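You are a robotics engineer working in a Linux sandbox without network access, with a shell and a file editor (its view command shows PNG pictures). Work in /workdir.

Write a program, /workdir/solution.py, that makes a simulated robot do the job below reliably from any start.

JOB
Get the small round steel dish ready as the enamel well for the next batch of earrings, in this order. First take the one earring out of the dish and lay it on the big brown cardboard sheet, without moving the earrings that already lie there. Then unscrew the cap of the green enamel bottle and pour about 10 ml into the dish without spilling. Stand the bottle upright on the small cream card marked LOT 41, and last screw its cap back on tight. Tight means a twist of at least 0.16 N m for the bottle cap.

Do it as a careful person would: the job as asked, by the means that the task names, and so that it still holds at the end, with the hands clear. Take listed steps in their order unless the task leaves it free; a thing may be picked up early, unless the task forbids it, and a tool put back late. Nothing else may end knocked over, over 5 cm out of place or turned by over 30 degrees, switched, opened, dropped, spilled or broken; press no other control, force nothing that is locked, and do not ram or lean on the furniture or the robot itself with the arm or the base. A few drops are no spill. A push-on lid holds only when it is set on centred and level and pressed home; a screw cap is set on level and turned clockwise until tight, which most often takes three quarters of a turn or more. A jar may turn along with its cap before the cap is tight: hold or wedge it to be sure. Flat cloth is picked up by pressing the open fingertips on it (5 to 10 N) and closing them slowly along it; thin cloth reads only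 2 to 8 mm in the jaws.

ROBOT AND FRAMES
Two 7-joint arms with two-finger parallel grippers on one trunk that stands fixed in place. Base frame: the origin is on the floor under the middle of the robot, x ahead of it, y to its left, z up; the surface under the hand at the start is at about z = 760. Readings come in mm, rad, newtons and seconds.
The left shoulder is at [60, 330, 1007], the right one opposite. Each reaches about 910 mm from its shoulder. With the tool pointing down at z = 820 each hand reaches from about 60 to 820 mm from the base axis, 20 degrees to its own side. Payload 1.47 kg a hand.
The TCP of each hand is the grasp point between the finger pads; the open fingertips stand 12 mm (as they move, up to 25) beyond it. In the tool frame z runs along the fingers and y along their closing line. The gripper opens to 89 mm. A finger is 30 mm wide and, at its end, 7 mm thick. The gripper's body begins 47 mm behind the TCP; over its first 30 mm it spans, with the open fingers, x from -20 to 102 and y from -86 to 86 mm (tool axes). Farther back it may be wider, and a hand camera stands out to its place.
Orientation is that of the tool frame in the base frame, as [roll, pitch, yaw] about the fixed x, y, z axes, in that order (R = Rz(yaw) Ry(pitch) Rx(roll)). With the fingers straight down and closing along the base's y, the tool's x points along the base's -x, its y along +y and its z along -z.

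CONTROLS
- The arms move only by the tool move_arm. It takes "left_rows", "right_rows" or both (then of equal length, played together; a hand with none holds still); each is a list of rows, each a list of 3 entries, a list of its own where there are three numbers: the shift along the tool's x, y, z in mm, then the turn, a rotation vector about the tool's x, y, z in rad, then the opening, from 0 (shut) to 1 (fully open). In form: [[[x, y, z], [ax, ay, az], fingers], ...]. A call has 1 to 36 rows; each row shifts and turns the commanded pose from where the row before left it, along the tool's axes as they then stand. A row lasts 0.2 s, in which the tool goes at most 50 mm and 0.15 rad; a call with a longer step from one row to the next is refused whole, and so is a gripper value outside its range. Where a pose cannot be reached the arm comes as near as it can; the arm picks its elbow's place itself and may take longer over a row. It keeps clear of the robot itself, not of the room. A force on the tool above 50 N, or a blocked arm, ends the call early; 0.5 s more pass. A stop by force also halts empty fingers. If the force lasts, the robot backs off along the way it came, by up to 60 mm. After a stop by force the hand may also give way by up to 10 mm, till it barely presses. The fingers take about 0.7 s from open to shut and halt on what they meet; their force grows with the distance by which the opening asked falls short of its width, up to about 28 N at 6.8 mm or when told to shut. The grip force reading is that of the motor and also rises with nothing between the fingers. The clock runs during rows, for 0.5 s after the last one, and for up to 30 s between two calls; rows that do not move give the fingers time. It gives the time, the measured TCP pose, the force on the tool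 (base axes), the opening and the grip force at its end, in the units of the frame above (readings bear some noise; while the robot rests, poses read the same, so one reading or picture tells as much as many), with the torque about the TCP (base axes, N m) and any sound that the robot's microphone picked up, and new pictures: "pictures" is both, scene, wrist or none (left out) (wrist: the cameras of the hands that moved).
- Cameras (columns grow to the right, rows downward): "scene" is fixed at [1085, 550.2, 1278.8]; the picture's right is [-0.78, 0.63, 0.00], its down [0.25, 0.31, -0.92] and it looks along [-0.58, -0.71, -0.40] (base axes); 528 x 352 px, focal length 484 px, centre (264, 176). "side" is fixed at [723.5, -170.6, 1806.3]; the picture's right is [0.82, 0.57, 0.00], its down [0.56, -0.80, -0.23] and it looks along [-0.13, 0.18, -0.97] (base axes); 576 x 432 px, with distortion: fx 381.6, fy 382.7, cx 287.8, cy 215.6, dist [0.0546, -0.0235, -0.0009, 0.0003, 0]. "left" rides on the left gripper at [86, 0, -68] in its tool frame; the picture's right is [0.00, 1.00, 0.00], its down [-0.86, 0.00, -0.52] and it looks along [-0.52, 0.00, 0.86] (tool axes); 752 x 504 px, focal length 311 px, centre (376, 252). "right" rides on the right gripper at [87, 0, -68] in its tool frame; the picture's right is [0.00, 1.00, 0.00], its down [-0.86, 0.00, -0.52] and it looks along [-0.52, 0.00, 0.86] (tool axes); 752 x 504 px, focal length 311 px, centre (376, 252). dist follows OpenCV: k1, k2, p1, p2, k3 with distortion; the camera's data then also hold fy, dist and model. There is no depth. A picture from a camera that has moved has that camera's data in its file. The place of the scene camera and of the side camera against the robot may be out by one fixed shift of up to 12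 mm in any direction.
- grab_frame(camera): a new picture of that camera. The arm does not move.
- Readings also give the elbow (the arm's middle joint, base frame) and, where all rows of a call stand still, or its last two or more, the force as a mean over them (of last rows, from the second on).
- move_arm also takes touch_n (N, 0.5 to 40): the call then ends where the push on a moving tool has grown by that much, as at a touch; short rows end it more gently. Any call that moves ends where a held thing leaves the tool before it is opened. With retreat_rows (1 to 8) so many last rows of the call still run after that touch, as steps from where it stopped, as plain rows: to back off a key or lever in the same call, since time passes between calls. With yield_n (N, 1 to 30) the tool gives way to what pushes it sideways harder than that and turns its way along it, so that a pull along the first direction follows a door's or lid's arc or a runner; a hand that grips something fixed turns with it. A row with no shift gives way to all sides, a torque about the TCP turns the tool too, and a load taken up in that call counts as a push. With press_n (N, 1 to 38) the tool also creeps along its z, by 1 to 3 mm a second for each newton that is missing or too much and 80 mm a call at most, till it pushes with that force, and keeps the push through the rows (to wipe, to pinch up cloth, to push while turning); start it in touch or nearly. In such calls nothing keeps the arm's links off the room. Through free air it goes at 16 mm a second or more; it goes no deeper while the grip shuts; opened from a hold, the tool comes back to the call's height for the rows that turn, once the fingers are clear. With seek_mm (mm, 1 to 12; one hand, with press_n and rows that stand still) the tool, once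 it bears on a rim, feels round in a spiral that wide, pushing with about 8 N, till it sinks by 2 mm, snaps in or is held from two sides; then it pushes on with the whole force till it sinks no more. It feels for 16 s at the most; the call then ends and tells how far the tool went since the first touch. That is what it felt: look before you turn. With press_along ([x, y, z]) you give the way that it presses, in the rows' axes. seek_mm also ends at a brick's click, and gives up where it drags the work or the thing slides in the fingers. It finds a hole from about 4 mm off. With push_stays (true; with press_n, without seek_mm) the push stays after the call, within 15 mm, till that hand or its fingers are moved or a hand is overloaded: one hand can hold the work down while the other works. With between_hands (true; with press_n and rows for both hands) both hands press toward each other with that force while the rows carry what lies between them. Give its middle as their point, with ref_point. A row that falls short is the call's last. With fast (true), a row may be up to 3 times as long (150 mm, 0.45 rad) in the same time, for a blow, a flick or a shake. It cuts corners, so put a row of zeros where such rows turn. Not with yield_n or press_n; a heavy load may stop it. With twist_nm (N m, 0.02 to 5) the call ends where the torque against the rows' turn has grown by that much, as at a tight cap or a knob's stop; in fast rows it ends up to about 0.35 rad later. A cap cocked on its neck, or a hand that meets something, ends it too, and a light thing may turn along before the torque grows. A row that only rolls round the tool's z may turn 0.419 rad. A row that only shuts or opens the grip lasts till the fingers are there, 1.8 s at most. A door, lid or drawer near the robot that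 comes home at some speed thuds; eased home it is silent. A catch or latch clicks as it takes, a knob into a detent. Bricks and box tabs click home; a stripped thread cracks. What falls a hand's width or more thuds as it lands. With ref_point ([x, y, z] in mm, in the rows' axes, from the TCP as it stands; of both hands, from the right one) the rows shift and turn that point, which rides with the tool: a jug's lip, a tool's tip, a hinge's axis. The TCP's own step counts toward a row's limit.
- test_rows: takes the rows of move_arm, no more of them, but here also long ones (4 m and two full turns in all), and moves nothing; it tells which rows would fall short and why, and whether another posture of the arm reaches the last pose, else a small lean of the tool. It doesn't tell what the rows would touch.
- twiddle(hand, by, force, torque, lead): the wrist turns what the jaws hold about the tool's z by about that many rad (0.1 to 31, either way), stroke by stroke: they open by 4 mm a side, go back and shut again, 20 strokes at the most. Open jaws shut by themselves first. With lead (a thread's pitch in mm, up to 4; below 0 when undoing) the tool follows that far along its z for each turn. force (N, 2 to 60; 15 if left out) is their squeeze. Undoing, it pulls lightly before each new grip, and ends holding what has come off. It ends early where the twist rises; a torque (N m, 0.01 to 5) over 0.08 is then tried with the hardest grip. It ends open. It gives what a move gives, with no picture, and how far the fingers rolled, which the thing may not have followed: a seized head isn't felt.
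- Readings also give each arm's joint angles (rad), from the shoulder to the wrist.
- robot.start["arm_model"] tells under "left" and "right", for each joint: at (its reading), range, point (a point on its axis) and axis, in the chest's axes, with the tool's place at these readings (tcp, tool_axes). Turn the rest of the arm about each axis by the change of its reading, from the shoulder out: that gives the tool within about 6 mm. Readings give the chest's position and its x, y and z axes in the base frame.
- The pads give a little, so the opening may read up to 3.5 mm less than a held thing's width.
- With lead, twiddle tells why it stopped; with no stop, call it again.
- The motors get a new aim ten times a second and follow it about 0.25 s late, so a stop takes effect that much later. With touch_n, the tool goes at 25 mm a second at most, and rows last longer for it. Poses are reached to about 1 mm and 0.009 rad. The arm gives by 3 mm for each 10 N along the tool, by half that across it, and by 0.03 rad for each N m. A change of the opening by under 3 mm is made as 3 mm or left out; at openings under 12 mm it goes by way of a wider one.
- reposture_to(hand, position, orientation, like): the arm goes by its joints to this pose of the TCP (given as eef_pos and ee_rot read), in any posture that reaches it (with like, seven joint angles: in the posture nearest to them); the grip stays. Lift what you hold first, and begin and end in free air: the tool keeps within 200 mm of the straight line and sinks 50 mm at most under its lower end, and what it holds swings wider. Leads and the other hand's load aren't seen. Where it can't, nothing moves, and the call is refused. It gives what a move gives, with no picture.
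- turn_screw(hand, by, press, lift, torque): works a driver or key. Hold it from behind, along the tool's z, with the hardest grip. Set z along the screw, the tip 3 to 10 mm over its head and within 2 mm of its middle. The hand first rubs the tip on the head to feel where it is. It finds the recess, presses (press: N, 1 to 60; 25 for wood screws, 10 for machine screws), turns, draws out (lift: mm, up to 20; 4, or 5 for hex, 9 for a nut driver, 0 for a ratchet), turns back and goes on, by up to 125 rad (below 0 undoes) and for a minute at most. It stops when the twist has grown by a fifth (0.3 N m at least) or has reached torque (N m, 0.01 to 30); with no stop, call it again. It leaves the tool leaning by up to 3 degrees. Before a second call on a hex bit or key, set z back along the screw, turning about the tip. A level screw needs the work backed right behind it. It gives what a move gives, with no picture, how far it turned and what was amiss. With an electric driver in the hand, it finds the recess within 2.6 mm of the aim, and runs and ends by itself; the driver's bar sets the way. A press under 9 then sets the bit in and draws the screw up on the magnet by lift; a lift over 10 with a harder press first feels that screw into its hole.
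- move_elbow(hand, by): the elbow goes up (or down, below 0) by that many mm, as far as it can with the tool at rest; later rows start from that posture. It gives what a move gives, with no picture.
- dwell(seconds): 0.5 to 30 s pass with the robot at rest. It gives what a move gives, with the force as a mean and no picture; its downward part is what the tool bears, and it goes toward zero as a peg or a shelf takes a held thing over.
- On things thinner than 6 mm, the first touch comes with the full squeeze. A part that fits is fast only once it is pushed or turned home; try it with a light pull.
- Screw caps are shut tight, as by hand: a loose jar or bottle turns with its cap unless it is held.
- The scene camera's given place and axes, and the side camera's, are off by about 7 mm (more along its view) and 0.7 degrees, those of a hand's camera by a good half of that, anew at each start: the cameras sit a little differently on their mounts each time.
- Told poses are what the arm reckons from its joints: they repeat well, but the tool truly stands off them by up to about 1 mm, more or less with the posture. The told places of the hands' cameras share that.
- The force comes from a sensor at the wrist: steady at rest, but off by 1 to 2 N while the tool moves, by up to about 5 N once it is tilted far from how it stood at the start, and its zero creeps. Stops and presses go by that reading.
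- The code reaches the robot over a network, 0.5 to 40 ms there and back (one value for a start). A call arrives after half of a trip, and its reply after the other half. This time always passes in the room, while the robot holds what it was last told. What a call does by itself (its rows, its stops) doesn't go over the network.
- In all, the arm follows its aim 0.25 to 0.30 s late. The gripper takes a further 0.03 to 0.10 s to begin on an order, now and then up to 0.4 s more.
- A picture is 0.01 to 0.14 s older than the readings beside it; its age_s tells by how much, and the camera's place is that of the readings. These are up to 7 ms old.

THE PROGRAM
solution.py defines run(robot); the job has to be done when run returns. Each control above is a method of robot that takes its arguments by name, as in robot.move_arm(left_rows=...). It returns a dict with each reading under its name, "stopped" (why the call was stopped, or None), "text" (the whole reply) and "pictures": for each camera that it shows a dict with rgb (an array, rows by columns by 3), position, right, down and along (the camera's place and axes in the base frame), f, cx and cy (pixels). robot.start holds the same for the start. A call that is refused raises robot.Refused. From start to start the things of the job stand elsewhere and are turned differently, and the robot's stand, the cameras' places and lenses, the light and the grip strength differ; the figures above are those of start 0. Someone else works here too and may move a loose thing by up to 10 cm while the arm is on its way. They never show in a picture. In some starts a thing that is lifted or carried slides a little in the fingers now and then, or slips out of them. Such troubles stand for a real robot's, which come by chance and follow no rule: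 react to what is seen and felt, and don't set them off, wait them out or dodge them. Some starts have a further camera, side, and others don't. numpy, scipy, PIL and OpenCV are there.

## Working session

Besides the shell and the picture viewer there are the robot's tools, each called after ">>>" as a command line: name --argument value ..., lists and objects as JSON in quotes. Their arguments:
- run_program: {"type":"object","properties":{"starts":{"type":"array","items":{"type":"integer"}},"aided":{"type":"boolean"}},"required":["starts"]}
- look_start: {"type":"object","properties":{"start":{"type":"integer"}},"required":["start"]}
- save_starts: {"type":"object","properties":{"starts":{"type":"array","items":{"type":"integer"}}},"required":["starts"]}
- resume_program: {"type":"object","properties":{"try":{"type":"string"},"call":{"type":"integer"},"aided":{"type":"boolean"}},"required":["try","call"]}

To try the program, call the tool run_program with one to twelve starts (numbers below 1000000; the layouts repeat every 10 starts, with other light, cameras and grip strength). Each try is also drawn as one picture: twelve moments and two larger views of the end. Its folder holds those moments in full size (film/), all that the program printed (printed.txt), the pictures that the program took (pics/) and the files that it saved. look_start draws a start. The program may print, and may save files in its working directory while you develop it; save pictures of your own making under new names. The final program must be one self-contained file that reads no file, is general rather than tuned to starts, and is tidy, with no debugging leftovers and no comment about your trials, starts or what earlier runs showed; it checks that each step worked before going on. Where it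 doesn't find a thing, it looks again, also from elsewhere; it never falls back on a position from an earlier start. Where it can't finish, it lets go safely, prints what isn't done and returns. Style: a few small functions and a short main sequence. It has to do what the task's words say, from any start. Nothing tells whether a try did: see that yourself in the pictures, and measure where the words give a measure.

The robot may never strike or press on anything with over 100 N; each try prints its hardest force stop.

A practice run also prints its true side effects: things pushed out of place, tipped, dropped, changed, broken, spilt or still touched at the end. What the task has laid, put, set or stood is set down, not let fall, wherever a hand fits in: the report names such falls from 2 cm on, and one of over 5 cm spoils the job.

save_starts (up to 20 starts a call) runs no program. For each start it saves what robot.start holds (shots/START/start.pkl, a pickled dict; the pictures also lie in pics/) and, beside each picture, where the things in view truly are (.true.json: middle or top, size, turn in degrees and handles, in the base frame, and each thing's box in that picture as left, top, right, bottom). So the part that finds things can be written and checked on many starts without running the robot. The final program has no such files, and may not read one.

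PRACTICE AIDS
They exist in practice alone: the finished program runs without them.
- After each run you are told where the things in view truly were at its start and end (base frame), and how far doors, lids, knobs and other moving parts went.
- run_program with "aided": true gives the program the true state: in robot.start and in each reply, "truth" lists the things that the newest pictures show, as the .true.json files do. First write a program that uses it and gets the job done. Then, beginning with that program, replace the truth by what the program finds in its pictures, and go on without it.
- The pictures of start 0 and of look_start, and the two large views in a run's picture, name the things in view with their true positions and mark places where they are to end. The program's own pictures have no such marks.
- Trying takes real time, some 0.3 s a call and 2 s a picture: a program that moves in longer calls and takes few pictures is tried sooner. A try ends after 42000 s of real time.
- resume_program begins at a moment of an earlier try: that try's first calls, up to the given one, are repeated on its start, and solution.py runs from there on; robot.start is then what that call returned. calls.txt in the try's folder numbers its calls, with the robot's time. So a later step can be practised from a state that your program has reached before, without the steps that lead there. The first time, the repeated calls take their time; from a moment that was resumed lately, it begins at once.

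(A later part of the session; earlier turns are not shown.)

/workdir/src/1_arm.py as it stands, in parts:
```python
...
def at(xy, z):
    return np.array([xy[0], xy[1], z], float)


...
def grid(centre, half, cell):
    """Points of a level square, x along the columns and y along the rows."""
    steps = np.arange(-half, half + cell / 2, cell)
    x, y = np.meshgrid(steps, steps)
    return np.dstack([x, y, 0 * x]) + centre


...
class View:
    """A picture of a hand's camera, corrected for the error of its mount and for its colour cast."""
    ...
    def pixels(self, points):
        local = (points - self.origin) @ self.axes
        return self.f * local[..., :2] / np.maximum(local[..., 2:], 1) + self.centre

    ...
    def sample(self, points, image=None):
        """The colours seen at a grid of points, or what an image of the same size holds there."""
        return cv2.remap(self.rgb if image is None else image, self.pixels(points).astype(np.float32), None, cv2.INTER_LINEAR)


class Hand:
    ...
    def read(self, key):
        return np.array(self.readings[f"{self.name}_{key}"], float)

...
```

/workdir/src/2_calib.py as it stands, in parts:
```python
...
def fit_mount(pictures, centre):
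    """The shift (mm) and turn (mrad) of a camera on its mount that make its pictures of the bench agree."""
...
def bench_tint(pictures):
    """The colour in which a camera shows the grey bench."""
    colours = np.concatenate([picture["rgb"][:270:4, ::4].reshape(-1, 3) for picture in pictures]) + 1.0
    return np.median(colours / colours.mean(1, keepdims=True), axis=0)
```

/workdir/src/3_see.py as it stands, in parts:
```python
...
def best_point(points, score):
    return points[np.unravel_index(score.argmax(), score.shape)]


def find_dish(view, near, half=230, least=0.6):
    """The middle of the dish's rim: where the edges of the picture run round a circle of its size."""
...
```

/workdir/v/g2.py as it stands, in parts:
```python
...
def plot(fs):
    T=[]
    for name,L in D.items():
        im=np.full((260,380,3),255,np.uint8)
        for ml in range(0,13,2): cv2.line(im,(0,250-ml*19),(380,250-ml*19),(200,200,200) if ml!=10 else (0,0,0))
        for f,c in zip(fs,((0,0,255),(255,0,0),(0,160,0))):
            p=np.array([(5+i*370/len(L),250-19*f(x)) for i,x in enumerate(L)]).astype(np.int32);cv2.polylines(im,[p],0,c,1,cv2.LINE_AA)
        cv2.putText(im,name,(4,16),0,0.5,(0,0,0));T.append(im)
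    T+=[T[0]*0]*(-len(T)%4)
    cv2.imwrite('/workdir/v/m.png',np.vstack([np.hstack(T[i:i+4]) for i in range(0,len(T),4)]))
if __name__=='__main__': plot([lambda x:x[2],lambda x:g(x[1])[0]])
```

>>> run_program --starts '[100,101,102,103,104,105,106,107,108,109]'

```text
start 100: the program ran to its end; ended at 246 s after 205 calls; force stops 0; side effects: none; picture: runs/040_start100/film.png
truly, at the start (base frame, mm): cardboard sheet middle [758.0, -184.0, 762.0], turned 90.0 degrees; green enamel bottle middle [639.0, 145.0, 806.0], turned -72.0 degrees; steel dish middle [590.0, -60.0, 774.0], turned 90.0 degrees; lot card middle [480.0, 20.0, 760.0], turned 90.0 degrees; bottle cap middle [515.0, 330.0, 852.0], turned 90.0 degrees; bottle cap middle [570.0, 275.0, 852.0], turned 90.0 degrees; black enamel bottle middle [515.0, 330.0, 808.0], turned 90.0 degrees; bottle cap middle [639.0, 145.0, 848.0], turned -72.0 degrees; yellow enamel bottle middle [570.0, 275.0, 808.0], turned 90.0 degrees; bottle cap middle [575.0, 385.0, 852.0], turned 90.0 degrees; bottle cap middle [510.0, 450.0, 864.0], turned -90.0 degrees; spray button middle [685.0, 86.0, 861.0], slid to -0.0 (shut 0.0, open 5.0)
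truly, at the end (base frame, mm): green earring middle [706.0, -112.0, 765.0], turned 112.0 degrees; cardboard sheet middle [758.0, -184.0, 762.0], turned 90.0 degrees; green enamel bottle middle [480.0, 19.0, 807.0], turned -73.0 degrees; steel dish middle [591.0, -54.0, 774.0], turned 90.0 degrees; lot card middle [480.0, 20.0, 760.0], turned 90.0 degrees; bottle cap middle [480.0, 19.0, 849.0], turned -34.0 degrees; bottle cap middle [515.0, 330.0, 852.0], turned 90.0 degrees; bottle cap middle [570.0, 275.0, 852.0], turned 90.0 degrees; black enamel bottle middle [515.0, 330.0, 808.0], turned 90.0 degrees; bottle cap middle [510.0, 450.0, 864.0], turned -90.0 degrees; bottle cap middle [575.0, 385.0, 852.0], turned 90.0 degrees; yellow enamel bottle middle [570.0, 275.0, 808.0], turned 90.0 degrees; hardener bottle middle [510.0, 450.0, 814.0], turned -90.0 degrees; white enamel bottle middle [575.0, 385.0, 808.0], turned 90.0 degrees; red earring middle [713.0, -25.0, 772.0], turned -55.0 degrees; red earring middle [712.0, -34.0, 768.0], turned -22.0 degrees
truly, parts that move: spray button slides from 0 (shut) to 5 (open) mm: -0 at the start, -0 to -0 on the way, -0 at the end
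Done.

start 101: the program ran to its end; ended at 242 s after 217 calls; force stops 0; side effects: none; picture: runs/040_start101/film.png
truly, at the start (base frame, mm): cardboard sheet middle [808.0, -183.0, 762.0], turned 90.0 degrees; green enamel bottle middle [718.0, 210.0, 806.0], turned 7.0 degrees; steel dish middle [640.0, -60.0, 774.0], turned 90.0 degrees; lot card middle [532.0, 69.0, 760.0], turned -114.0 degrees; bottle cap middle [565.0, 330.0, 852.0], turned 90.0 degrees; bottle cap middle [620.0, 275.0, 852.0], turned 90.0 degrees; black enamel bottle middle [565.0, 330.0, 808.0], turned 90.0 degrees; yellow enamel bottle middle [620.0, 275.0, 808.0], turned 90.0 degrees; bottle cap middle [560.0, 450.0, 864.0], turned -90.0 degrees; bottle cap middle [625.0, 385.0, 852.0], turned 90.0 degrees; bottle cap middle [718.0, 210.0, 848.0], turned 7.0 degrees; spray button middle [735.0, 87.0, 861.0], slid to -0.0 (shut 0.0, open 5.0)
truly, at the end (base frame, mm): green earring middle [755.0, -109.0, 765.0], turned 119.0 degrees; cardboard sheet middle [808.0, -183.0, 762.0], turned 90.0 degrees; green enamel bottle middle [531.0, 68.0, 807.0], turned 6.0 degrees; steel dish middle [642.0, -56.0, 774.0], turned 90.0 degrees; lot card middle [532.0, 69.0, 760.0], turned -114.0 degrees; bottle cap middle [531.0, 68.0, 849.0], turned 46.0 degrees; bottle cap middle [565.0, 330.0, 852.0], turned 90.0 degrees; black enamel bottle middle [565.0, 330.0, 808.0], turned 90.0 degrees; bottle cap middle [560.0, 450.0, 864.0], turned -90.0 degrees; bottle cap middle [620.0, 275.0, 852.0], turned 90.0 degrees; spray button middle [735.0, 87.0, 861.0], slid to -0.0 (shut 0.0, open 5.0); red earring middle [763.0, -24.0, 772.0], turned -55.0 degrees; red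 earring middle [762.0, -33.0, 768.0], turned -22.0 degrees; red earring middle [763.0, -34.0, 762.0], turned -101.0 degrees; bottle cap middle [625.0, 385.0, 852.0], turned 90.0 degrees; red earring middle [765.0, -25.0, 769.0], turned -87.0 degrees
truly, parts that move: spray button slides from 0 (shut) to 5 (open) mm: -0 at the start, -0 to -0 on the way, -0 at the end
Done.

start 102: the program ran to its end; ended at 243 s after 225 calls; force stops 0; side effects: none; picture: runs/040_start102/film.png
truly, at the start (base frame, mm): green earring middle [590.0, -60.0, 769.0], turned 90.0 degrees; cardboard sheet middle [758.0, -183.0, 762.0], turned 90.0 degrees; green enamel bottle middle [802.0, 65.0, 806.0], turned -55.0 degrees; steel dish middle [590.0, -60.0, 774.0], turned 90.0 degrees; lot card middle [483.0, -7.0, 760.0], turned 8.0 degrees; bottle cap middle [570.0, 275.0, 852.0], turned 90.0 degrees; bottle cap middle [515.0, 330.0, 852.0], turned 90.0 degrees; spray button middle [685.0, 87.0, 861.0], slid to -0.0 (shut 0.0, open 5.0); yellow enamel bottle middle [570.0, 275.0, 808.0], turned 90.0 degrees; black enamel bottle middle [515.0, 330.0, 808.0], turned 90.0 degrees; bottle cap middle [575.0, 385.0, 852.0], turned 90.0 degrees; thinner spray bottle middle [685.0, 87.0, 805.0], turned 30.0 degrees; bottle cap middle [742.0, 125.0, 837.0], turned 90.0 degrees; bottle cap middle [510.0, 450.0, 864.0], turned -90.0 degrees; white enamel bottle middle [575.0, 385.0, 808.0], turned 90.0 degrees; red enamel bottle middle [742.0, 125.0, 800.0], turned 90.0 degrees
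truly, at the end (base frame, mm): green earring middle [703.0, -111.0, 765.0], turned 116.0 degrees; cardboard sheet middle [758.0, -183.0, 762.0], turned 90.0 degrees; green enamel bottle middle [479.0, -6.0, 807.0], turned -55.0 degrees; steel dish middle [591.0, -59.0, 774.0], turned 90.0 degrees; lot card middle [483.0, -7.0, 760.0], turned 8.0 degrees; bottle cap middle [479.0, -6.0, 849.0], turned -17.0 degrees; bottle cap middle [515.0, 330.0, 852.0], turned 90.0 degrees; bottle cap middle [570.0, 275.0, 852.0], turned 90.0 degrees; black enamel bottle middle [515.0, 330.0, 808.0], turned 90.0 degrees; bottle cap middle [510.0, 450.0, 864.0], turned -90.0 degrees; bottle cap middle [575.0, 385.0, 852.0], turned 90.0 degrees; yellow enamel bottle middle [570.0, 275.0, 808.0], turned 90.0 degrees; hardener bottle middle [510.0, 450.0, 814.0], turned -90.0 degrees; white enamel bottle middle [575.0, 385.0, 808.0], turned 90.0 degrees; red earring middle [713.0, -34.0, 762.0], turned -101.0 degrees; red earring middle [712.0, -33.0, 768.0], turned -22.0 degrees
truly, parts that move: spray button slides from 0 (shut) to 5 (open) mm: -0 at the start, -0 to -0 on the way, -0 at the end
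Done.

start 103: the program ran to its end; ended at 251 s after 208 calls; force stops 0; side effects: none; picture: runs/040_start103/film.png
truly, at the start (base frame, mm): green earring middle [640.0, -110.0, 769.0], turned 90.0 degrees; cardboard sheet middle [808.0, -233.0, 762.0], turned 90.0 degrees; green enamel bottle middle [875.0, 190.0, 806.0], turned -125.0 degrees; steel dish middle [640.0, -110.0, 774.0], turned 90.0 degrees; lot card middle [530.0, -30.0, 760.0], turned 90.0 degrees; bottle cap middle [565.0, 280.0, 852.0], turned 90.0 degrees; bottle cap middle [620.0, 225.0, 852.0], turned 90.0 degrees; black enamel bottle middle [565.0, 280.0, 808.0], turned 90.0 degrees; bottle cap middle [560.0, 400.0, 864.0], turned -90.0 degrees; bottle cap middle [625.0, 335.0, 852.0], turned 90.0 degrees; yellow enamel bottle middle [620.0, 225.0, 808.0], turned 90.0 degrees; hardener bottle middle [560.0, 400.0, 814.0], turned -90.0 degrees; white enamel bottle middle [625.0, 335.0, 808.0], turned 90.0 degrees; spray button middle [735.0, 37.0, 861.0], slid to -0.0 (shut 0.0, open 5.0); wooden stirrer middle [565.0, 497.0, 828.0], turned 90.0 degrees; stick tin middle [565.0, 480.0, 795.0], turned 90.0 degrees
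truly, at the end (base frame, mm): green earring middle [750.0, -159.0, 765.0], turned 105.0 degrees; cardboard sheet middle [808.0, -233.0, 762.0], turned 90.0 degrees; green enamel bottle middle [530.0, -28.0, 807.0], turned -124.0 degrees; steel dish middle [642.0, -105.0, 774.0], turned 90.0 degrees; lot card middle [530.0, -30.0, 760.0], turned 90.0 degrees; bottle cap middle [530.0, -28.0, 849.0], turned -157.0 degrees; bottle cap middle [565.0, 280.0, 852.0], turned 90.0 degrees; bottle cap middle [560.0, 400.0, 864.0], turned -90.0 degrees; black enamel bottle middle [565.0, 280.0, 808.0], turned 90.0 degrees; hardener bottle middle [560.0, 400.0, 814.0], turned -90.0 degrees; bottle cap middle [620.0, 225.0, 852.0], turned 90.0 degrees; bottle cap middle [625.0, 335.0, 852.0], turned 90.0 degrees; red earring middle [763.0, -74.0, 772.0], turned -55.0 degrees; red earring middle [762.0, -83.0, 768.0], turned -22.0 degrees; red earring middle [763.0, -84.0, 762.0], turned -101.0 degrees; red earring middle [765.0, -75.0, 769.0], turned -87.0 degrees
truly, parts that move: spray button slides from 0 (shut) to 5 (open) mm: -0 at the start, -0 to -0 on the way, -0 at the end; blanks drawer slides from 0 (shut) to 85 (open) mm: -0 at the start, -0 to -0 on the way, -0 at the end; yellow drawer slides from 0 (shut) to 85 (open) mm: 0 at the start, 0 to 0 on the way, 0 at the end; red drawer slides from 0 (shut) to 85 (open) mm: 0 at the start, 0 to 0 on the way, 0 at the end; rejects drawer slides from 0 (shut) to 85 (open) mm: 0 at the start, 0 to 0 on the way, 0 at the end
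Done.

start 104: the program ran to its end; ended at 251 s after 217 calls; force stops 0; side effects: none; picture: runs/040_start104/film.png
truly, at the start (base frame, mm): green earring middle [590.0, -110.0, 769.0], turned 90.0 degrees; cardboard sheet middle [758.0, -233.0, 762.0], turned 90.0 degrees; green enamel bottle middle [828.0, 103.0, 806.0], turned -35.0 degrees; steel dish middle [590.0, -110.0, 774.0], turned 90.0 degrees; lot card middle [471.0, 1.0, 760.0], turned 84.0 degrees; bottle cap middle [515.0, 280.0, 852.0], turned 90.0 degrees; bottle cap middle [570.0, 225.0, 852.0], turned 90.0 degrees; black enamel bottle middle [515.0, 280.0, 808.0], turned 90.0 degrees; bottle cap middle [510.0, 400.0, 864.0], turned -90.0 degrees; bottle cap middle [575.0, 335.0, 852.0], turned 90.0 degrees; spray button middle [685.0, 37.0, 861.0], slid to -0.0 (shut 0.0, open 5.0); yellow enamel bottle middle [570.0, 225.0, 808.0], turned 90.0 degrees; hardener bottle middle [510.0, 400.0, 814.0], turned -90.0 degrees; white enamel bottle middle [575.0, 335.0, 808.0], turned 90.0 degrees; thinner spray bottle middle [685.0, 37.0, 805.0], turned 30.0 degrees
truly, at the end (base frame, mm): green earring middle [702.0, -160.0, 765.0], turned -81.0 degrees; cardboard sheet middle [758.0, -233.0, 762.0], turned 90.0 degrees; green enamel bottle middle [470.0, -1.0, 807.0], turned -28.0 degrees; steel dish middle [591.0, -105.0, 774.0], turned 90.0 degrees; lot card middle [471.0, 1.0, 760.0], turned 84.0 degrees; bottle cap middle [470.0, -1.0, 849.0], turned 7.0 degrees; bottle cap middle [515.0, 280.0, 852.0], turned 90.0 degrees; bottle cap middle [510.0, 400.0, 864.0], turned -90.0 degrees; black enamel bottle middle [515.0, 280.0, 808.0], turned 90.0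 degrees; bottle cap middle [575.0, 335.0, 852.0], turned 90.0 degrees; bottle cap middle [570.0, 225.0, 852.0], turned 90.0 degrees; hardener bottle middle [510.0, 400.0, 814.0], turned -90.0 degrees; white enamel bottle middle [575.0, 335.0, 808.0], turned 90.0 degrees; yellow enamel bottle middle [570.0, 225.0, 808.0], turned 90.0 degrees; wooden stirrer middle [515.0, 497.0, 828.0], turned 90.0 degrees; spray button middle [685.0, 37.0, 861.0], slid to -0.0 (shut 0.0, open 5.0)
truly, parts that move: spray button slides from 0 (shut) to 5 (open) mm: -0 at the start, -0 to -0 on the way, -0 at the end
Done.

start 105: the program ran to its end; ended at 238 s after 221 calls; force stops 1, the hardest at 50 N; side effects: none; picture: runs/040_start105/film.png
truly, at the start (base frame, mm): green earring middle [590.0, -110.0, 769.0], turned 90.0 degrees; cardboard sheet middle [758.0, -233.0, 762.0], turned 90.0 degrees; green enamel bottle middle [887.0, 88.0, 806.0], turned 13.0 degrees; steel dish middle [590.0, -110.0, 774.0], turned 90.0 degrees; lot card middle [471.0, 8.0, 760.0], turned -178.0 degrees; bottle cap middle [570.0, 225.0, 852.0], turned 90.0 degrees; bottle cap middle [515.0, 280.0, 852.0], turned 90.0 degrees; yellow enamel bottle middle [570.0, 225.0, 808.0], turned 90.0 degrees; black enamel bottle middle [515.0, 280.0, 808.0], turned 90.0 degrees; bottle cap middle [575.0, 335.0, 852.0], turned 90.0 degrees; bottle cap middle [510.0, 400.0, 864.0], turned -90.0 degrees; spray button middle [685.0, 37.0, 861.0], slid to -0.0 (shut 0.0, open 5.0); white enamel bottle middle [575.0, 335.0, 808.0], turned 90.0 degrees; hardener bottle middle [510.0, 400.0, 814.0], turned -90.0 degrees; thinner spray bottle middle [685.0, 37.0, 805.0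], turned 30.0 degrees; bottle cap middle [742.0, 75.0, 837.0], turned 90.0 degrees
truly, at the end (base frame, mm): green earring middle [703.0, -157.0, 765.0], turned 106.0 degrees; cardboard sheet middle [758.0, -233.0, 762.0], turned 90.0 degrees; green enamel bottle middle [470.0, 7.0, 807.0], turned 12.0 degrees; steel dish middle [594.0, -97.0, 774.0], turned 89.0 degrees; lot card middle [471.0, 8.0, 760.0], turned -178.0 degrees; bottle cap middle [470.0, 7.0, 849.0], turned 52.0 degrees; bottle cap middle [515.0, 280.0, 852.0], turned 90.0 degrees; bottle cap middle [510.0, 400.0, 864.0], turned -90.0 degrees; black enamel bottle middle [515.0, 280.0, 808.0], turned 90.0 degrees; bottle cap middle [575.0, 335.0, 852.0], turned 90.0 degrees; bottle cap middle [570.0, 225.0, 852.0], turned 90.0 degrees; hardener bottle middle [510.0, 400.0, 814.0], turned -90.0 degrees; white enamel bottle middle [575.0, 335.0, 808.0], turned 90.0 degrees; yellow enamel bottle middle [570.0, 225.0, 808.0], turned 90.0 degrees; wooden stirrer middle [515.0, 497.0, 828.0], turned 90.0 degrees; spray button middle [685.0, 37.0, 861.0], slid to -0.0 (shut 0.0, open 5.0)
truly, parts that move: spray button slides from 0 (shut) to 5 (open) mm: -0 at the start, -0 to -0 on the way, -0 at the end; blanks drawer slides from 0 (shut) to 85 (open) mm: -0 at the start, -0 to -0 on the way, -0 at the end; yellow drawer slides from 0 (shut) to 85 (open) mm: 0 at the start, 0 to 0 on the way, 0 at the end
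Done.

start 106: the program ran to its end; ended at 236 s after 218 calls; force stops 0; side effects: none; picture: runs/040_start106/film.png
truly, at the start (base frame, mm): green earring middle [590.0, -60.0, 769.0], turned 90.0 degrees; cardboard sheet middle [758.0, -183.0, 762.0], turned 90.0 degrees; green enamel bottle middle [818.0, 239.0, 806.0], turned -128.0 degrees; steel dish middle [590.0, -60.0, 774.0], turned 90.0 degrees; lot card middle [488.0, -102.0, 760.0], turned 0.0 degrees; bottle cap middle [515.0, 330.0, 852.0], turned 90.0 degrees; bottle cap middle [570.0, 275.0, 852.0], turned 90.0 degrees; black enamel bottle middle [515.0, 330.0, 808.0], turned 90.0 degrees; yellow enamel bottle middle [570.0, 275.0, 808.0], turned 90.0 degrees; bottle cap middle [575.0, 385.0, 852.0], turned 90.0 degrees; bottle cap middle [510.0, 450.0, 864.0], turned -90.0 degrees; white enamel bottle middle [575.0, 385.0, 808.0], turned 90.0 degrees; spray button middle [685.0, 87.0, 861.0], slid to -0.0 (shut 0.0, open 5.0); hardener bottle middle [510.0, 450.0, 814.0], turned -90.0 degrees; thinner spray bottle middle [685.0, 87.0, 805.0], turned 30.0 degrees; mixing cup middle [685.0, 320.0, 786.0], turned 90.0 degrees
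truly, at the end (base frame, mm): green earring middle [701.0, -104.0, 765.0], turned 110.0 degrees; cardboard sheet middle [758.0, -183.0, 762.0], turned 90.0 degrees; green enamel bottle middle [488.0, -102.0, 807.0], turned -127.0 degrees; steel dish middle [590.0, -59.0, 774.0], turned 90.0 degrees; lot card middle [488.0, -102.0, 760.0], turned 0.0 degrees; bottle cap middle [488.0, -102.0, 849.0], turned -88.0 degrees; bottle cap middle [515.0, 330.0, 852.0], turned 90.0 degrees; bottle cap middle [570.0, 275.0, 852.0], turned 90.0 degrees; black enamel bottle middle [515.0, 330.0, 808.0], turned 90.0 degrees; bottle cap middle [510.0, 450.0, 864.0], turned -90.0 degrees; bottle cap middle [575.0, 385.0, 852.0], turned 90.0 degrees; cigarette butt middle [575.0, -440.0, 767.0], turned -20.0 degrees; yellow enamel bottle middle [570.0, 275.0, 808.0], turned 90.0 degrees; hardener bottle middle [510.0, 450.0, 814.0], turned -90.0 degrees; white enamel bottle middle [575.0, 385.0, 808.0], turned 90.0 degrees; black ashtray middle [621.0, -453.0, 774.0], turned 89.0 degrees
truly, parts that move: spray button slides from 0 (shut) to 5 (open) mm: -0 at the start, -0 to -0 on the way, -0 at the end; blanks drawer slides from 0 (shut) to 85 (open) mm: -0 at the start, -0 to -0 on the way, -0 at the end; yellow drawer slides from 0 (shut) to 85 (open) mm: 0 at the start, 0 to 0 on the way, 0 at the end; red drawer slides from 0 (shut) to 85 (open) mm: 0 at the start, 0 to 0 on the way, 0 at the end; rejects drawer slides from 0 (shut) to 85 (open) mm: 0 at the start, 0 to 0 on the way, 0 at the end
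Done.

start 107: the program ran to its end; ended at 238 s after 216 calls; force stops 0; side effects: none; picture: runs/040_start107/film.png
truly, at the start (base frame, mm): cardboard sheet middle [808.0, -184.0, 762.0], turned 90.0 degrees; green enamel bottle middle [542.0, 141.0, 806.0], turned -92.0 degrees; steel dish middle [640.0, -60.0, 774.0], turned 90.0 degrees; lot card middle [542.0, 58.0, 760.0], turned -104.0 degrees; bottle cap middle [542.0, 141.0, 848.0], turned -92.0 degrees; bottle cap middle [565.0, 330.0, 852.0], turned 90.0 degrees; bottle cap middle [620.0, 275.0, 852.0], turned 90.0 degrees; black enamel bottle middle [565.0, 330.0, 808.0], turned 90.0 degrees; yellow enamel bottle middle [620.0, 275.0, 808.0], turned 90.0 degrees; bottle cap middle [560.0, 450.0, 864.0], turned -90.0 degrees; bottle cap middle [625.0, 385.0, 852.0], turned 90.0 degrees; white enamel bottle middle [625.0, 385.0, 808.0], turned 90.0 degrees; hardener bottle middle [560.0, 450.0, 814.0], turned -90.0 degrees; spray button middle [735.0, 86.0, 861.0], slid to -0.0 (shut 0.0, open 5.0); thinner spray bottle middle [735.0, 86.0, 805.0], turned 30.0 degrees; wooden stirrer middle [565.0, 547.0, 828.0], turned 90.0 degrees
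truly, at the end (base frame, mm): green earring middle [754.0, -110.0, 765.0], turned 117.0 degrees; cardboard sheet middle [808.0, -183.0, 762.0], turned 90.0 degrees; green enamel bottle middle [542.0, 57.0, 807.0], turned -89.0 degrees; steel dish middle [641.0, -58.0, 774.0], turned 90.0 degrees; lot card middle [542.0, 58.0, 760.0], turned -104.0 degrees; bottle cap middle [542.0, 57.0, 849.0], turned -52.0 degrees; bottle cap middle [565.0, 330.0, 852.0], turned 90.0 degrees; black enamel bottle middle [565.0, 330.0, 808.0], turned 90.0 degrees; bottle cap middle [560.0, 450.0, 864.0], turned -90.0 degrees; bottle cap middle [620.0, 275.0, 852.0], turned 90.0 degrees; spray button middle [735.0, 86.0, 861.0], slid to -0.0 (shut 0.0, open 5.0); red earring middle [763.0, -25.0, 772.0], turned -55.0 degrees; red earring middle [762.0, -34.0, 768.0], turned -22.0 degrees; red earring middle [763.0, -35.0, 762.0], turned -101.0 degrees; red earring middle [765.0, -26.0, 769.0], turned -87.0 degrees; red earring middle [762.0, -23.0, 762.0], turned 94.0 degrees
truly, parts that move: spray button slides from 0 (shut) to 5 (open) mm: -0 at the start, -0 to -0 on the way, -0 at the end
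Done.

start 108: the program ran to its end; ended at 242 s after 220 calls; force stops 0; side effects: none; picture: runs/040_start108/film.png
truly, at the start (base frame, mm): green earring middle [590.0, -60.0, 769.0], turned 90.0 degrees; cardboard sheet middle [758.0, -183.0, 762.0], turned 90.0 degrees; green enamel bottle middle [587.0, 220.0, 806.0], turned 35.0 degrees; steel dish middle [590.0, -60.0, 774.0], turned 90.0 degrees; lot card middle [480.0, 20.0, 760.0], turned 90.0 degrees; bottle cap middle [515.0, 330.0, 852.0], turned 90.0 degrees; bottle cap middle [570.0, 275.0, 852.0], turned 90.0 degrees; bottle cap middle [587.0, 220.0, 848.0], turned 35.0 degrees; black enamel bottle middle [515.0, 330.0, 808.0], turned 90.0 degrees; yellow enamel bottle middle [570.0, 275.0, 808.0], turned 90.0 degrees; bottle cap middle [575.0, 385.0, 852.0], turned 90.0 degrees; bottle cap middle [510.0, 450.0, 864.0], turned -90.0 degrees; spray button middle [685.0, 87.0, 861.0], slid to -0.0 (shut 0.0, open 5.0); white enamel bottle middle [575.0, 385.0, 808.0], turned 90.0 degrees; hardener bottle middle [510.0, 450.0, 814.0], turned -90.0 degrees; thinner spray bottle middle [685.0, 87.0, 805.0], turned 30.0 degrees
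truly, at the end (base frame, mm): green earring middle [704.0, -107.0, 765.0], turned 118.0 degrees; cardboard sheet middle [758.0, -183.0, 762.0], turned 90.0 degrees; green enamel bottle middle [478.0, 21.0, 807.0], turned 35.0 degrees; steel dish middle [592.0, -52.0, 774.0], turned 92.0 degrees; lot card middle [480.0, 20.0, 760.0], turned 90.0 degrees; bottle cap middle [478.0, 21.0, 849.0], turned 72.0 degrees; bottle cap middle [515.0, 330.0, 852.0], turned 90.0 degrees; bottle cap middle [570.0, 275.0, 852.0], turned 90.0 degrees; black enamel bottle middle [515.0, 330.0, 808.0], turned 90.0 degrees; bottle cap middle [510.0, 450.0, 864.0], turned -90.0 degrees; bottle cap middle [575.0, 385.0, 852.0], turned 90.0 degrees; yellow enamel bottle middle [570.0, 275.0, 808.0], turned 90.0 degrees; hardener bottle middle [510.0, 450.0, 814.0], turned -90.0 degrees; white enamel bottle middle [575.0, 385.0, 808.0], turned 90.0 degrees; red earring middle [713.0, -24.0, 772.0], turned -55.0 degrees; red earring middle [712.0, -33.0, 768.0], turned -22.0 degrees
truly, parts that move: spray button slides from 0 (shut) to 5 (open) mm: -0 at the start, -0 to -0 on the way, -0 at the end
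Done.

start 109: the program ran to its end; ended at 236 s after 217 calls; force stops 0; side effects: none; picture: runs/040_start109/film.png
truly, at the start (base frame, mm): green earring middle [590.0, -10.0, 769.0], turned 90.0 degrees; cardboard sheet middle [758.0, -133.0, 762.0], turned 90.0 degrees; green enamel bottle middle [677.0, 252.0, 806.0], turned 153.0 degrees; steel dish middle [590.0, -10.0, 774.0], turned 90.0 degrees; lot card middle [511.0, 104.0, 760.0], turned 76.0 degrees; bottle cap middle [515.0, 380.0, 852.0], turned 90.0 degrees; bottle cap middle [570.0, 325.0, 852.0], turned 90.0 degrees; black enamel bottle middle [515.0, 380.0, 808.0], turned 90.0 degrees; bottle cap middle [510.0, 500.0, 864.0], turned -90.0 degrees; bottle cap middle [575.0, 435.0, 852.0], turned 90.0 degrees; yellow enamel bottle middle [570.0, 325.0, 808.0], turned 90.0 degrees; white enamel bottle middle [575.0, 435.0, 808.0], turned 90.0 degrees; hardener bottle middle [510.0, 500.0, 814.0], turned -90.0 degrees; bottle cap middle [677.0, 252.0, 848.0], turned 153.0 degrees; spray button middle [684.0, 137.0, 861.0], slid to -0.0 (shut 0.0, open 5.0); wooden stirrer middle [515.0, 597.0, 828.0], turned 90.0 degrees
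truly, at the end (base frame, mm): cardboard sheet middle [758.0, -133.0, 762.0], turned 90.0 degrees; green enamel bottle middle [514.0, 115.0, 807.0], turned 145.0 degrees; steel dish middle [592.0, 4.0, 774.0], turned 89.0 degrees; lot card middle [512.0, 105.0, 760.0], turned 76.0 degrees; bottle cap middle [379.0, 169.0, 767.0], turned 50.0 degrees; spray button middle [684.0, 137.0, 861.0], slid to -0.0 (shut 0.0, open 5.0); bottle cap middle [570.0, 325.0, 852.0], turned 90.0 degrees; thinner spray bottle middle [684.0, 137.0, 805.0], turned 30.0 degrees; bottle cap middle [515.0, 380.0, 852.0], turned 90.0 degrees; yellow enamel bottle middle [570.0, 325.0, 808.0], turned 90.0 degrees; black enamel bottle middle [515.0, 380.0, 808.0], turned 90.0 degrees; red earring middle [712.0, 26.0, 772.0], turned -55.0 degrees; red earring middle [712.0, 17.0, 768.0], turned -22.0 degrees; red earring middle [715.0, 25.0, 769.0], turned -87.0 degrees; red earring middle [712.0, 27.0, 762.0], turned 94.0 degrees; red earring middle [717.0, 38.0, 765.0], turned 136.0 degrees
truly, parts that move: spray button slides from 0 (shut) to 5 (open) mm: -0 at the start, -0 to -0 on the way, -0 at the end
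Not done: pour 10 ml into the dish, stand the bottle on the card, screw the cap on tight (the dish has moved).
```

```bash
cd /workdir; ls runs/040_start109 runs/040_start109/pics | head -150; tail -70 runs/040_start109/calls.txt | cut -c1-160
```

```text
runs/040_start109:
calls.txt
film
film.png
pics
printed.txt
solution.py

runs/040_start109/pics:
000_left.json
000_left.png
000_right.json
000_right.png
000_scene.json
000_scene.png
000_side.json
000_side.png
007_left.json
007_left.png
009_left.json
009_left.png
012_left.json
012_left.png
015_right.json
015_right.png
018_right.json
018_right.png
020_right.json
020_right.png
023_right.json
023_right.png
025_right.json
025_right.png
027_right.json
027_right.png
029_right.json
029_right.png
033_right.json
033_right.png
042_right.json
042_right.png
050_right.json
050_right.png
052_right.json
052_right.png
055_right.json
055_right.png
057_right.json
057_right.png
066_left.json
066_left.png
068_left.json
068_left.png
070_left.json
070_left.png
087_right.json
087_right.png
089_right.json
089_right.png
092_right.json
092_right.png
123_right.json
123_right.png
125_right.json
125_right.png
127_right.json
127_right.png
130_right.json
130_right.png
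131_right.json
131_right.png
135_right.json
135_right.png
137_right.json
137_right.png
139_right.json
139_right.png
141_right.json
141_right.png
143_right.json
143_right.png
145_right.json
145_right.png
147_right.json
147_right.png
149_right.json
149_right.png
151_right.json
151_right.png
154_right.json
154_right.png
156_right.json
156_right.png
158_right.json
158_right.png
160_right.json
160_right.png
162_right.json
162_right.png
164_right.json
164_right.png
168_right.json
168_right.png
169_right.json
169_right.png
172_right.json
172_right.png
174_right.json
174_right.png
176_right.json
176_right.png
178_right.json
178_right.png
180_right.json
180_right.png
182_right.json
182_right.png
185_right.json
185_right.png
187_right.json
187_right.png
189_right.json
189_right.png
192_right.json
192_right.png
193_right.json
193_right.png
196_right.json
196_right.png
199_right.json
199_right.png
201_right.json
201_right.png
203_right.json
203_right.png
206_right.json
206_right.png
207_right.json
207_right.png
210_right.json
210_right.png
212_right.json
212_right.png
215_right.json
215_right.png
217_right.json
217_right.png
219_right.json
219_right.png
221_right.json
148 168.2 s move_arm
149 168.3 s grab_frame
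150 169.0 s move_arm
151 169.1 s grab_frame
152 169.8 s move_arm
153 169.9 s grab_frame
154 170.7 s move_arm
155 170.7 s grab_frame
156 171.5 s move_arm
157 171.5 s grab_frame
158 173.1 s move_arm
159 173.1 s grab_frame
160 175.1 s move_arm
161 175.1 s grab_frame
162 175.9 s move_arm
163 175.9 s grab_frame
164 176.7 s move_arm
165 178.4 s move_arm
166 178.5 s grab_frame
167 178.6 s grab_frame
168 180.3 s move_arm
169 181.6 s move_arm
170 181.6 s grab_frame
171 182.8 s move_arm
172 182.8 s grab_frame
173 184.8 s move_arm
174 184.8 s grab_frame
175 185.6 s move_arm
176 185.7 s grab_frame
177 186.5 s move_arm
178 188.2 s move_arm
179 188.2 s grab_frame
180 188.3 s grab_frame
181 189.9 s move_arm
182 191.3 s move_arm
183 191.3 s grab_frame
184 192.1 s move_arm
185 192.1 s grab_frame
186 193.0 s move_arm
187 193.1 s grab_frame
188 193.8 s move_arm
189 193.9 s grab_frame
190 194.7 s move_arm
191 194.7 s grab_frame
192 195.5 s move_arm
193 195.5 s grab_frame
194 195.8 s grab_frame
195 196.7 s move_arm
196 196.7 s grab_frame
197 197.5 s move_arm
198 197.5 s grab_frame
199 199.1 s move_arm
200 200.5 s move_arm
201 201.2 s move_arm
202 202.0 s move_arm
203 209.7 s move_arm
204 217.3 s move_arm
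205 218.3 s move_arm
206 220.5 s move_arm
207 221.2 s move_arm
208 221.2 s grab_frame
209 223.2 s move_arm
210 223.3 s grab_frame
211 224.8 s move_arm
212 224.9 s grab_frame
213 227.5 s move_arm
214 232.1 s move_arm
215 233.2 s move_arm
216 234.2 s move_arm
217 235.9 s move_arm
```

View /workdir/runs/040_start109/film.png

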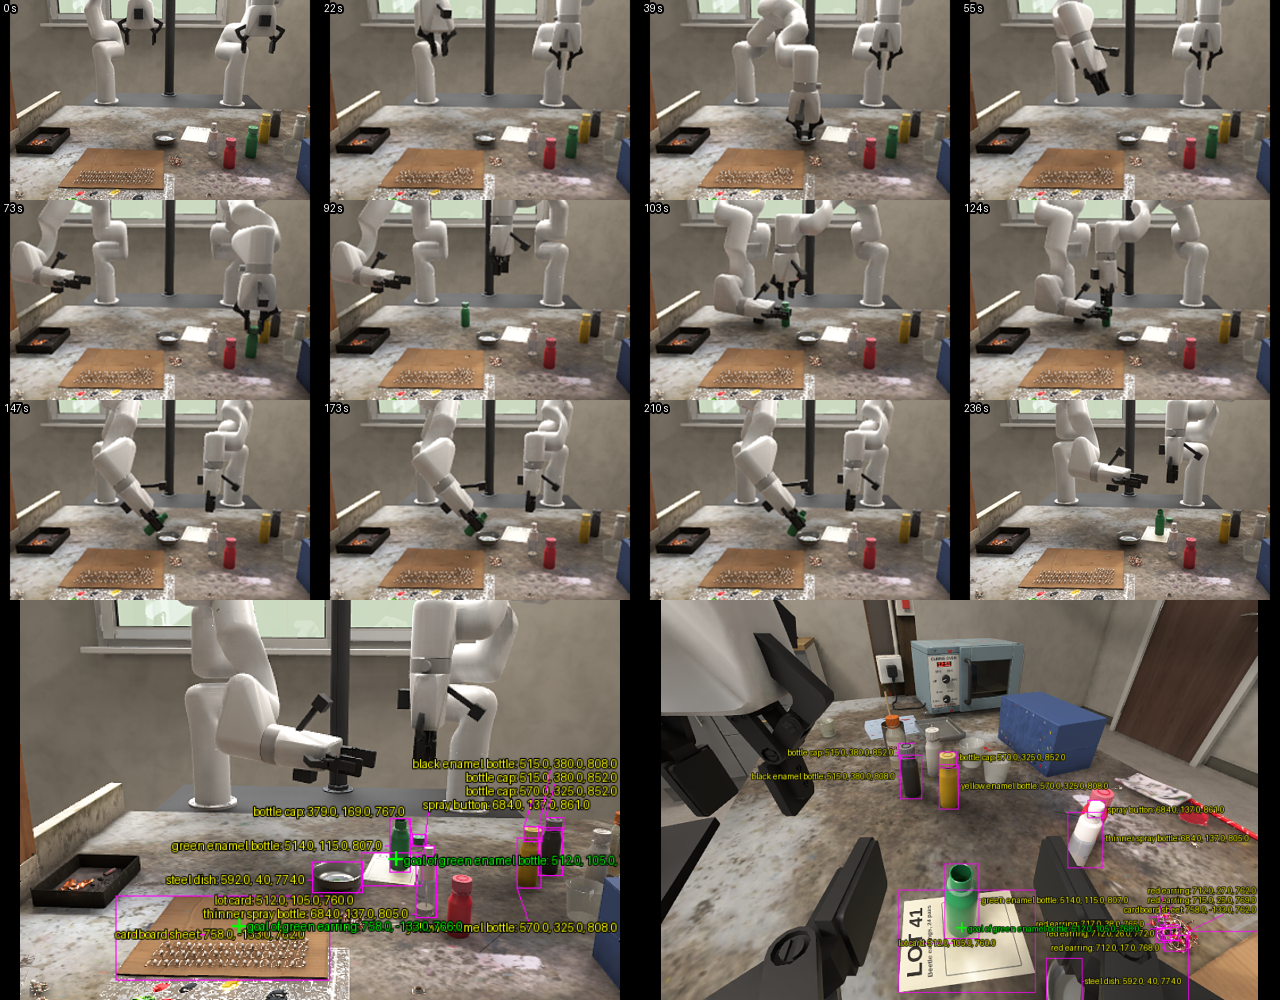

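```bash
cd /workdir && ls runs/040_start109/pics/*_right.png | sed 's/.*\///;s/_right.png//' | tr '\n' ' '; cat runs/040_start109/pics/141_right.json; cat > v/u1.py <<'EOF'
import sys,json,glob,numpy as np,cv2
sys.path.insert(0,'/workdir')
import importlib.util
spec=importlib.util.spec_from_file_location('S','/workdir/old/final_a.py');S=importlib.util.module_from_spec(spec);spec.loader.exec_module(S)
def pic(f):
    j=json.load(open(f[:-4]+'.json'));j['rgb']=cv2.imread(f)[...,::-1].copy()
    for k in('position','right','down','along'): j[k]=np.array(j[k],float)
    return j
EOF
```

```text
000 015 018 020 023 025 027 029 033 042 050 052 055 057 087 089 092 123 125 127 130 131 135 137 139 141 143 145 147 149 151 154 156 158 160 162 164 168 169 172 174 176 178 180 182 185 187 189 192 193 196 199 201 203 206 207 210 212 215 217 219 221 222 224 226 238 240 242 {"position": [589.1, 28.4, 910.7], "right": [1.0, 0.0043, -0.0014], "down": [0.0045, -0.9575, 0.2885], "along": [-0.0002, -0.2885, -0.9575], "f": 311.1, "cx": 376.0, "cy": 252.0, "age_s": 0.115}
```

```bash
cd /workdir && cat > v/u2.py <<'EOF'
exec(open('/workdir/v/u1.py').read())
d='/workdir/runs/040_start109/pics/'
ns=[130,135,137,139,141,143,145,147,149,151,154,156,158,160,162,164,168,172,174,176,178,180,182,185,187,189,192,196,199,201,203,206,210,212,215,217,219,221,222,224,226]
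ims=[]
for n in ns:
    p=pic(d+f'{n:03d}_right.png');v=S.View(p)
    near=np.array([592,4,787.])
    f=S.find_dish(v,near,70,0.0); ok=S.find_dish(v,near,70,0.4) is not None
    print(n,np.round(p['position']),np.round(np.degrees(np.arccos(-p['along'][2]))),f.round(0),ok)
    im=p['rgb'][:, 176:576,::-1].copy()
    for q in v.pixels(f+41.3*S.CIRCLE): cv2.circle(im,(int(q[0]-176),int(q[1])),2,(0,0,255),-1)
    cv2.putText(im,f'{n} {ok}',(5,25),0,0.9,(0,255,255),2)
    ims.append(cv2.resize(im,None,fx=.45,fy=.45,interpolation=cv2.INTER_AREA))
while len(ims)%9: ims.append(ims[0]*0)
cv2.imwrite('/workdir/v/m.png',np.vstack([np.hstack(ims[i:i+9]) for i in range(0,len(ims),9)]))
EOF
python v/u2.py
```

```text
130 [ 588. -103.  983.] 14.0 [592.   3. 787.] True
135 [589.  19. 919.] 12.0 [591.   0. 787.] True
137 [590.  22. 916.] 13.0 [591.   0. 787.] True
139 [590.  25. 912.] 15.0 [591.   0. 787.] True
141 [589.  28. 911.] 17.0 [591.   1. 787.] True
143 [590.  31. 907.] 19.0 [590.   2. 787.] True
145 [590.  35. 904.] 21.0 [590.   2. 787.] True
147 [589.  38. 902.] 23.0 [591.   2. 787.] True
149 [590.  41. 898.] 25.0 [590.   3. 787.] True
151 [590.  43. 896.] 27.0 [590.   3. 787.] True
154 [590.  48. 892.] 29.0 [591.   3. 787.] True
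156 [590.  50. 889.] 31.0 [590.   4. 787.] True
158 [590.  52. 885.] 33.0 [592.   4. 787.] True
160 [589. -12. 944.] 8.0 [592.   4. 787.] True
162 [ 577. -149.  926.] 53.0 [591.   1. 787.] False
164 [ 577. -148.  924.] 53.0 [592.   2. 787.] False
168 [ 590. -105.  983.] 14.0 [592.   3. 787.] True
172 [591.  17. 918.] 11.0 [591.   0. 787.] True
174 [590.  22. 915.] 13.0 [592.   0. 787.] True
176 [591.  24. 913.] 15.0 [591.   4. 787.] True
178 [591.  28. 910.] 17.0 [591.   4. 787.] True
180 [592.  30. 907.] 19.0 [592.   7. 787.] True
182 [590.  34. 903.] 22.0 [592.   5. 787.] True
185 [591. -14. 942.] 8.0 [591.   3. 787.] True
187 [ 578. -148.  928.] 53.0 [592.   2. 787.] True
189 [ 579. -148.  926.] 53.0 [591.   2. 787.] True
192 [ 590. -104.  983.] 14.0 [592.   3. 787.] True
196 [591.  19. 919.] 11.0 [591.   5. 787.] True
199 [590. -12. 944.] 8.0 [591.   3. 787.] True
201 [ 580. -148.  932.] 53.0 [593.   2. 787.] True
203 [ 579. -149.  930.] 53.0 [591.   3. 787.] True
206 [ 590. -104.  982.] 14.0 [592.   4. 787.] True
210 [590.  25. 921.] 11.0 [591.   1. 787.] True
212 [591.  26. 917.] 13.0 [591.   4. 787.] True
215 [590.  31. 915.] 15.0 [591.   4. 787.] True
217 [592.  33. 912.] 17.0 [591.   2. 787.] True
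219 [590.  39. 908.] 19.0 [590.   3. 787.] True
221 [591.  40. 906.] 21.0 [591.   5. 787.] True
222 [590.  40. 906.] 21.0 [591.   5. 787.] True
224 [591.  44. 902.] 23.0 [591.   3. 787.] True
226 [591.  47. 900.] 25.0 [590.   4. 787.] True
```

View /workdir/v/m.png

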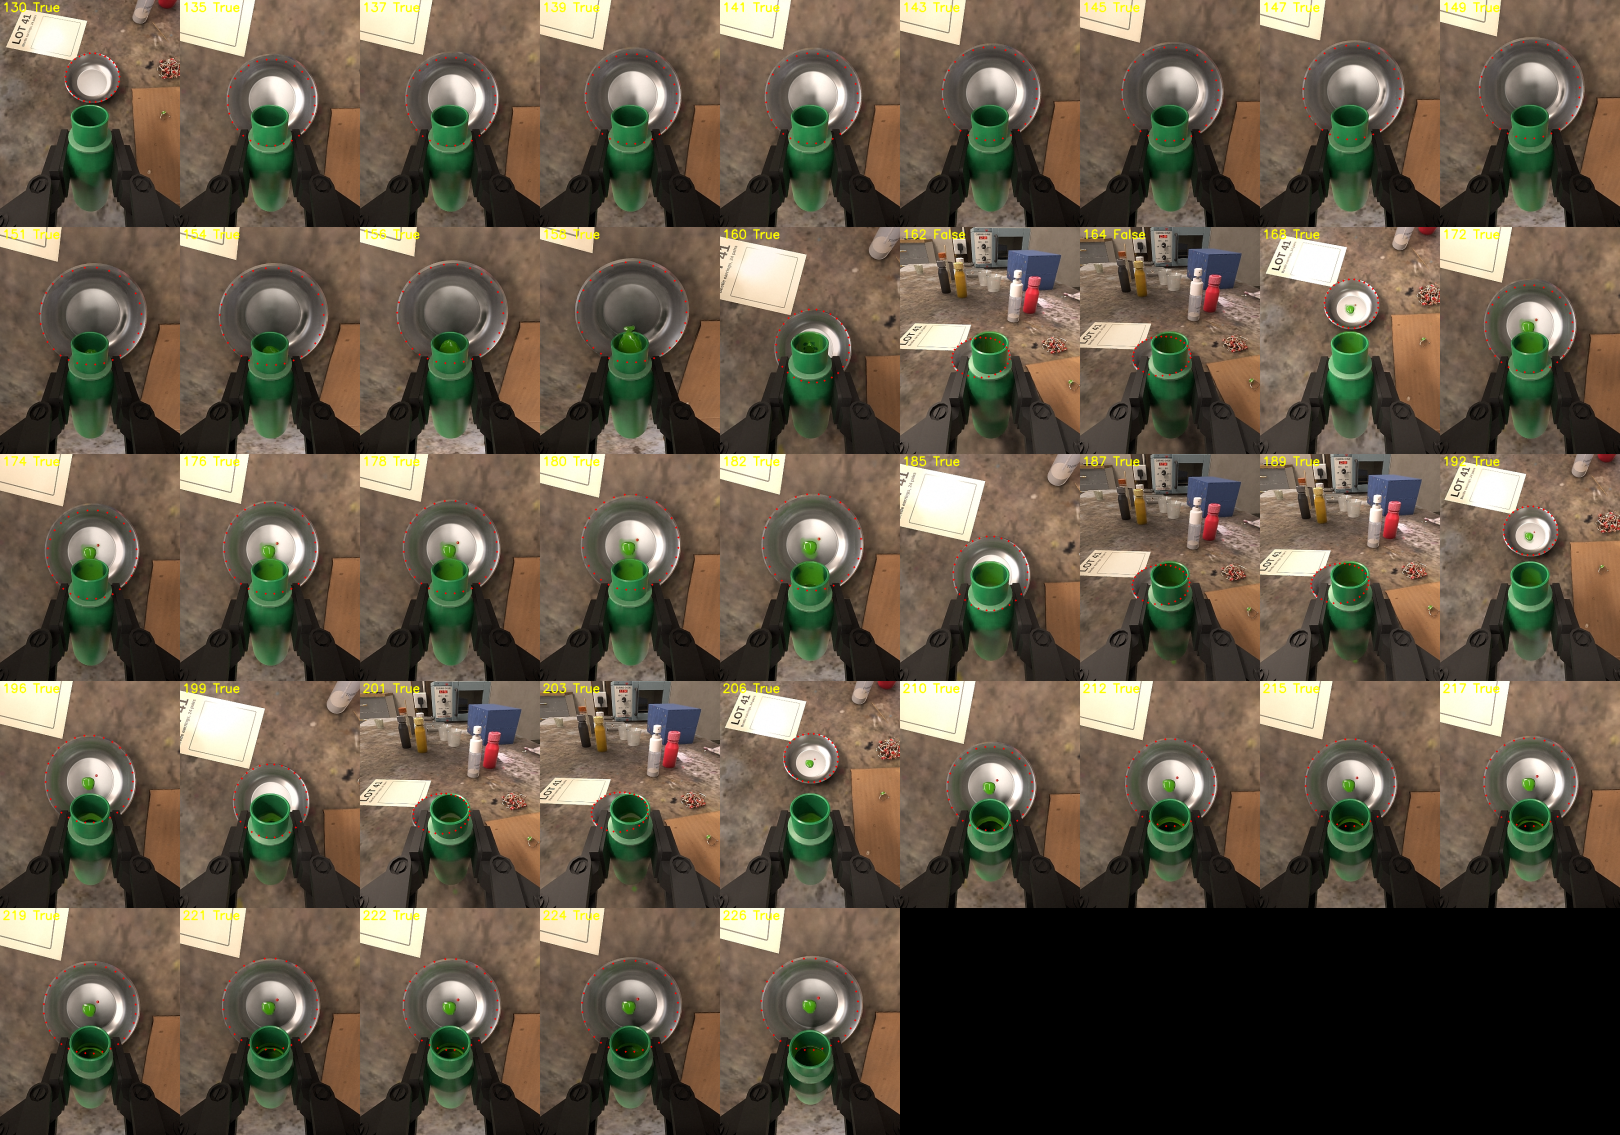

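```bash
cd /workdir && cat > v/u3.py <<'EOF'
exec(open('/workdir/v/u1.py').read())
d='/workdir/runs/040_start109/pics/'
ps=[pic(d+f'{n:03d}_right.png') for n in (15,18,20)]
mount,tint=S.fit_mount(ps,np.array([560.,-100,760])),S.bench_tint(ps)
print(mount,tint)
def score(view,near,half=70):
    points = S.grid(S.at(near, S.DISH_RIM), half, 1.0)
    red, green, blue = np.moveaxis(np.log(view.sample(points) + 10), -1, 0)
    layers = (red + green + blue) / 3, 2 * (red - blue)
    edges = sum((cv2.Sobel(layer, -1, 1, 0) + 1j * cv2.Sobel(layer, -1, 0, 1)) ** 2 for layer in layers)
    edges /= abs(edges) + 0.05
    spoke = S.grid(np.zeros(3), 45, 1.0) @ [1, 1j, 0]
    ring = np.exp(-(abs(spoke) - S.DISH_RADIUS) ** 2 + 2j * np.angle(spoke))
    sc = sum(cv2.filter2D(part(edges).astype(float), -1, part(ring), borderType=cv2.BORDER_CONSTANT) for part in (np.real, np.imag)) / abs(ring).sum()
    return S.best_point(points,sc),sc.max()
ns=[130,135,137,139,141,143,145,147,149,151,154,156,158,160,168,172,174,176,178,180,182,185,192,196,199,206,210,212,215,217,219,221,222,224,226]
for n in ns:
    v=S.View(pic(d+f'{n:03d}_right.png'),mount,tint);p,s=score(v,np.array([592,4,787.]));print(n,p.round(0),round(s,2))
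EOF
python v/u3.py
```

```text
[-0.65430938  2.85942814 12.10199885  8.30981087 -1.31522992  7.93814863] [1.17018492 0.99166667 0.83772234]
130 [590.  -2. 787.] 0.67
135 [591.  -4. 787.] 0.5
137 [591.  -4. 787.] 0.48
139 [594.  -2. 787.] 0.49
141 [592.  -2. 787.] 0.5
143 [592.  -4. 787.] 0.48
145 [591.  -3. 787.] 0.5
147 [592.  -5. 787.] 0.5
149 [591.  -5. 787.] 0.48
151 [591.  -5. 787.] 0.5
154 [591.  -5. 787.] 0.51
156 [590.  -4. 787.] 0.43
158 [590.  -5. 787.] 0.39
160 [590.  -1. 787.] 0.42
168 [591.  -2. 787.] 0.74
172 [594.  -1. 787.] 0.49
174 [594.  -1. 787.] 0.49
176 [590.  -2. 787.] 0.49
178 [593.  -2. 787.] 0.47
180 [591.  -3. 787.] 0.47
182 [592.  -6. 787.] 0.4
185 [584. -13. 787.] 0.38
192 [591.  -2. 787.] 0.73
196 [593.  -2. 787.] 0.38
199 [590.  -1. 787.] 0.54
206 [591.  -1. 787.] 0.74
210 [591.  -1. 787.] 0.51
212 [590.  -2. 787.] 0.45
215 [593.  -2. 787.] 0.46
217 [591.  -4. 787.] 0.47
219 [593.  -1. 787.] 0.46
221 [590.  -3. 787.] 0.48
222 [591.  -3. 787.] 0.49
224 [592.  -3. 787.] 0.48
226 [592.  -5. 787.] 0.39
```

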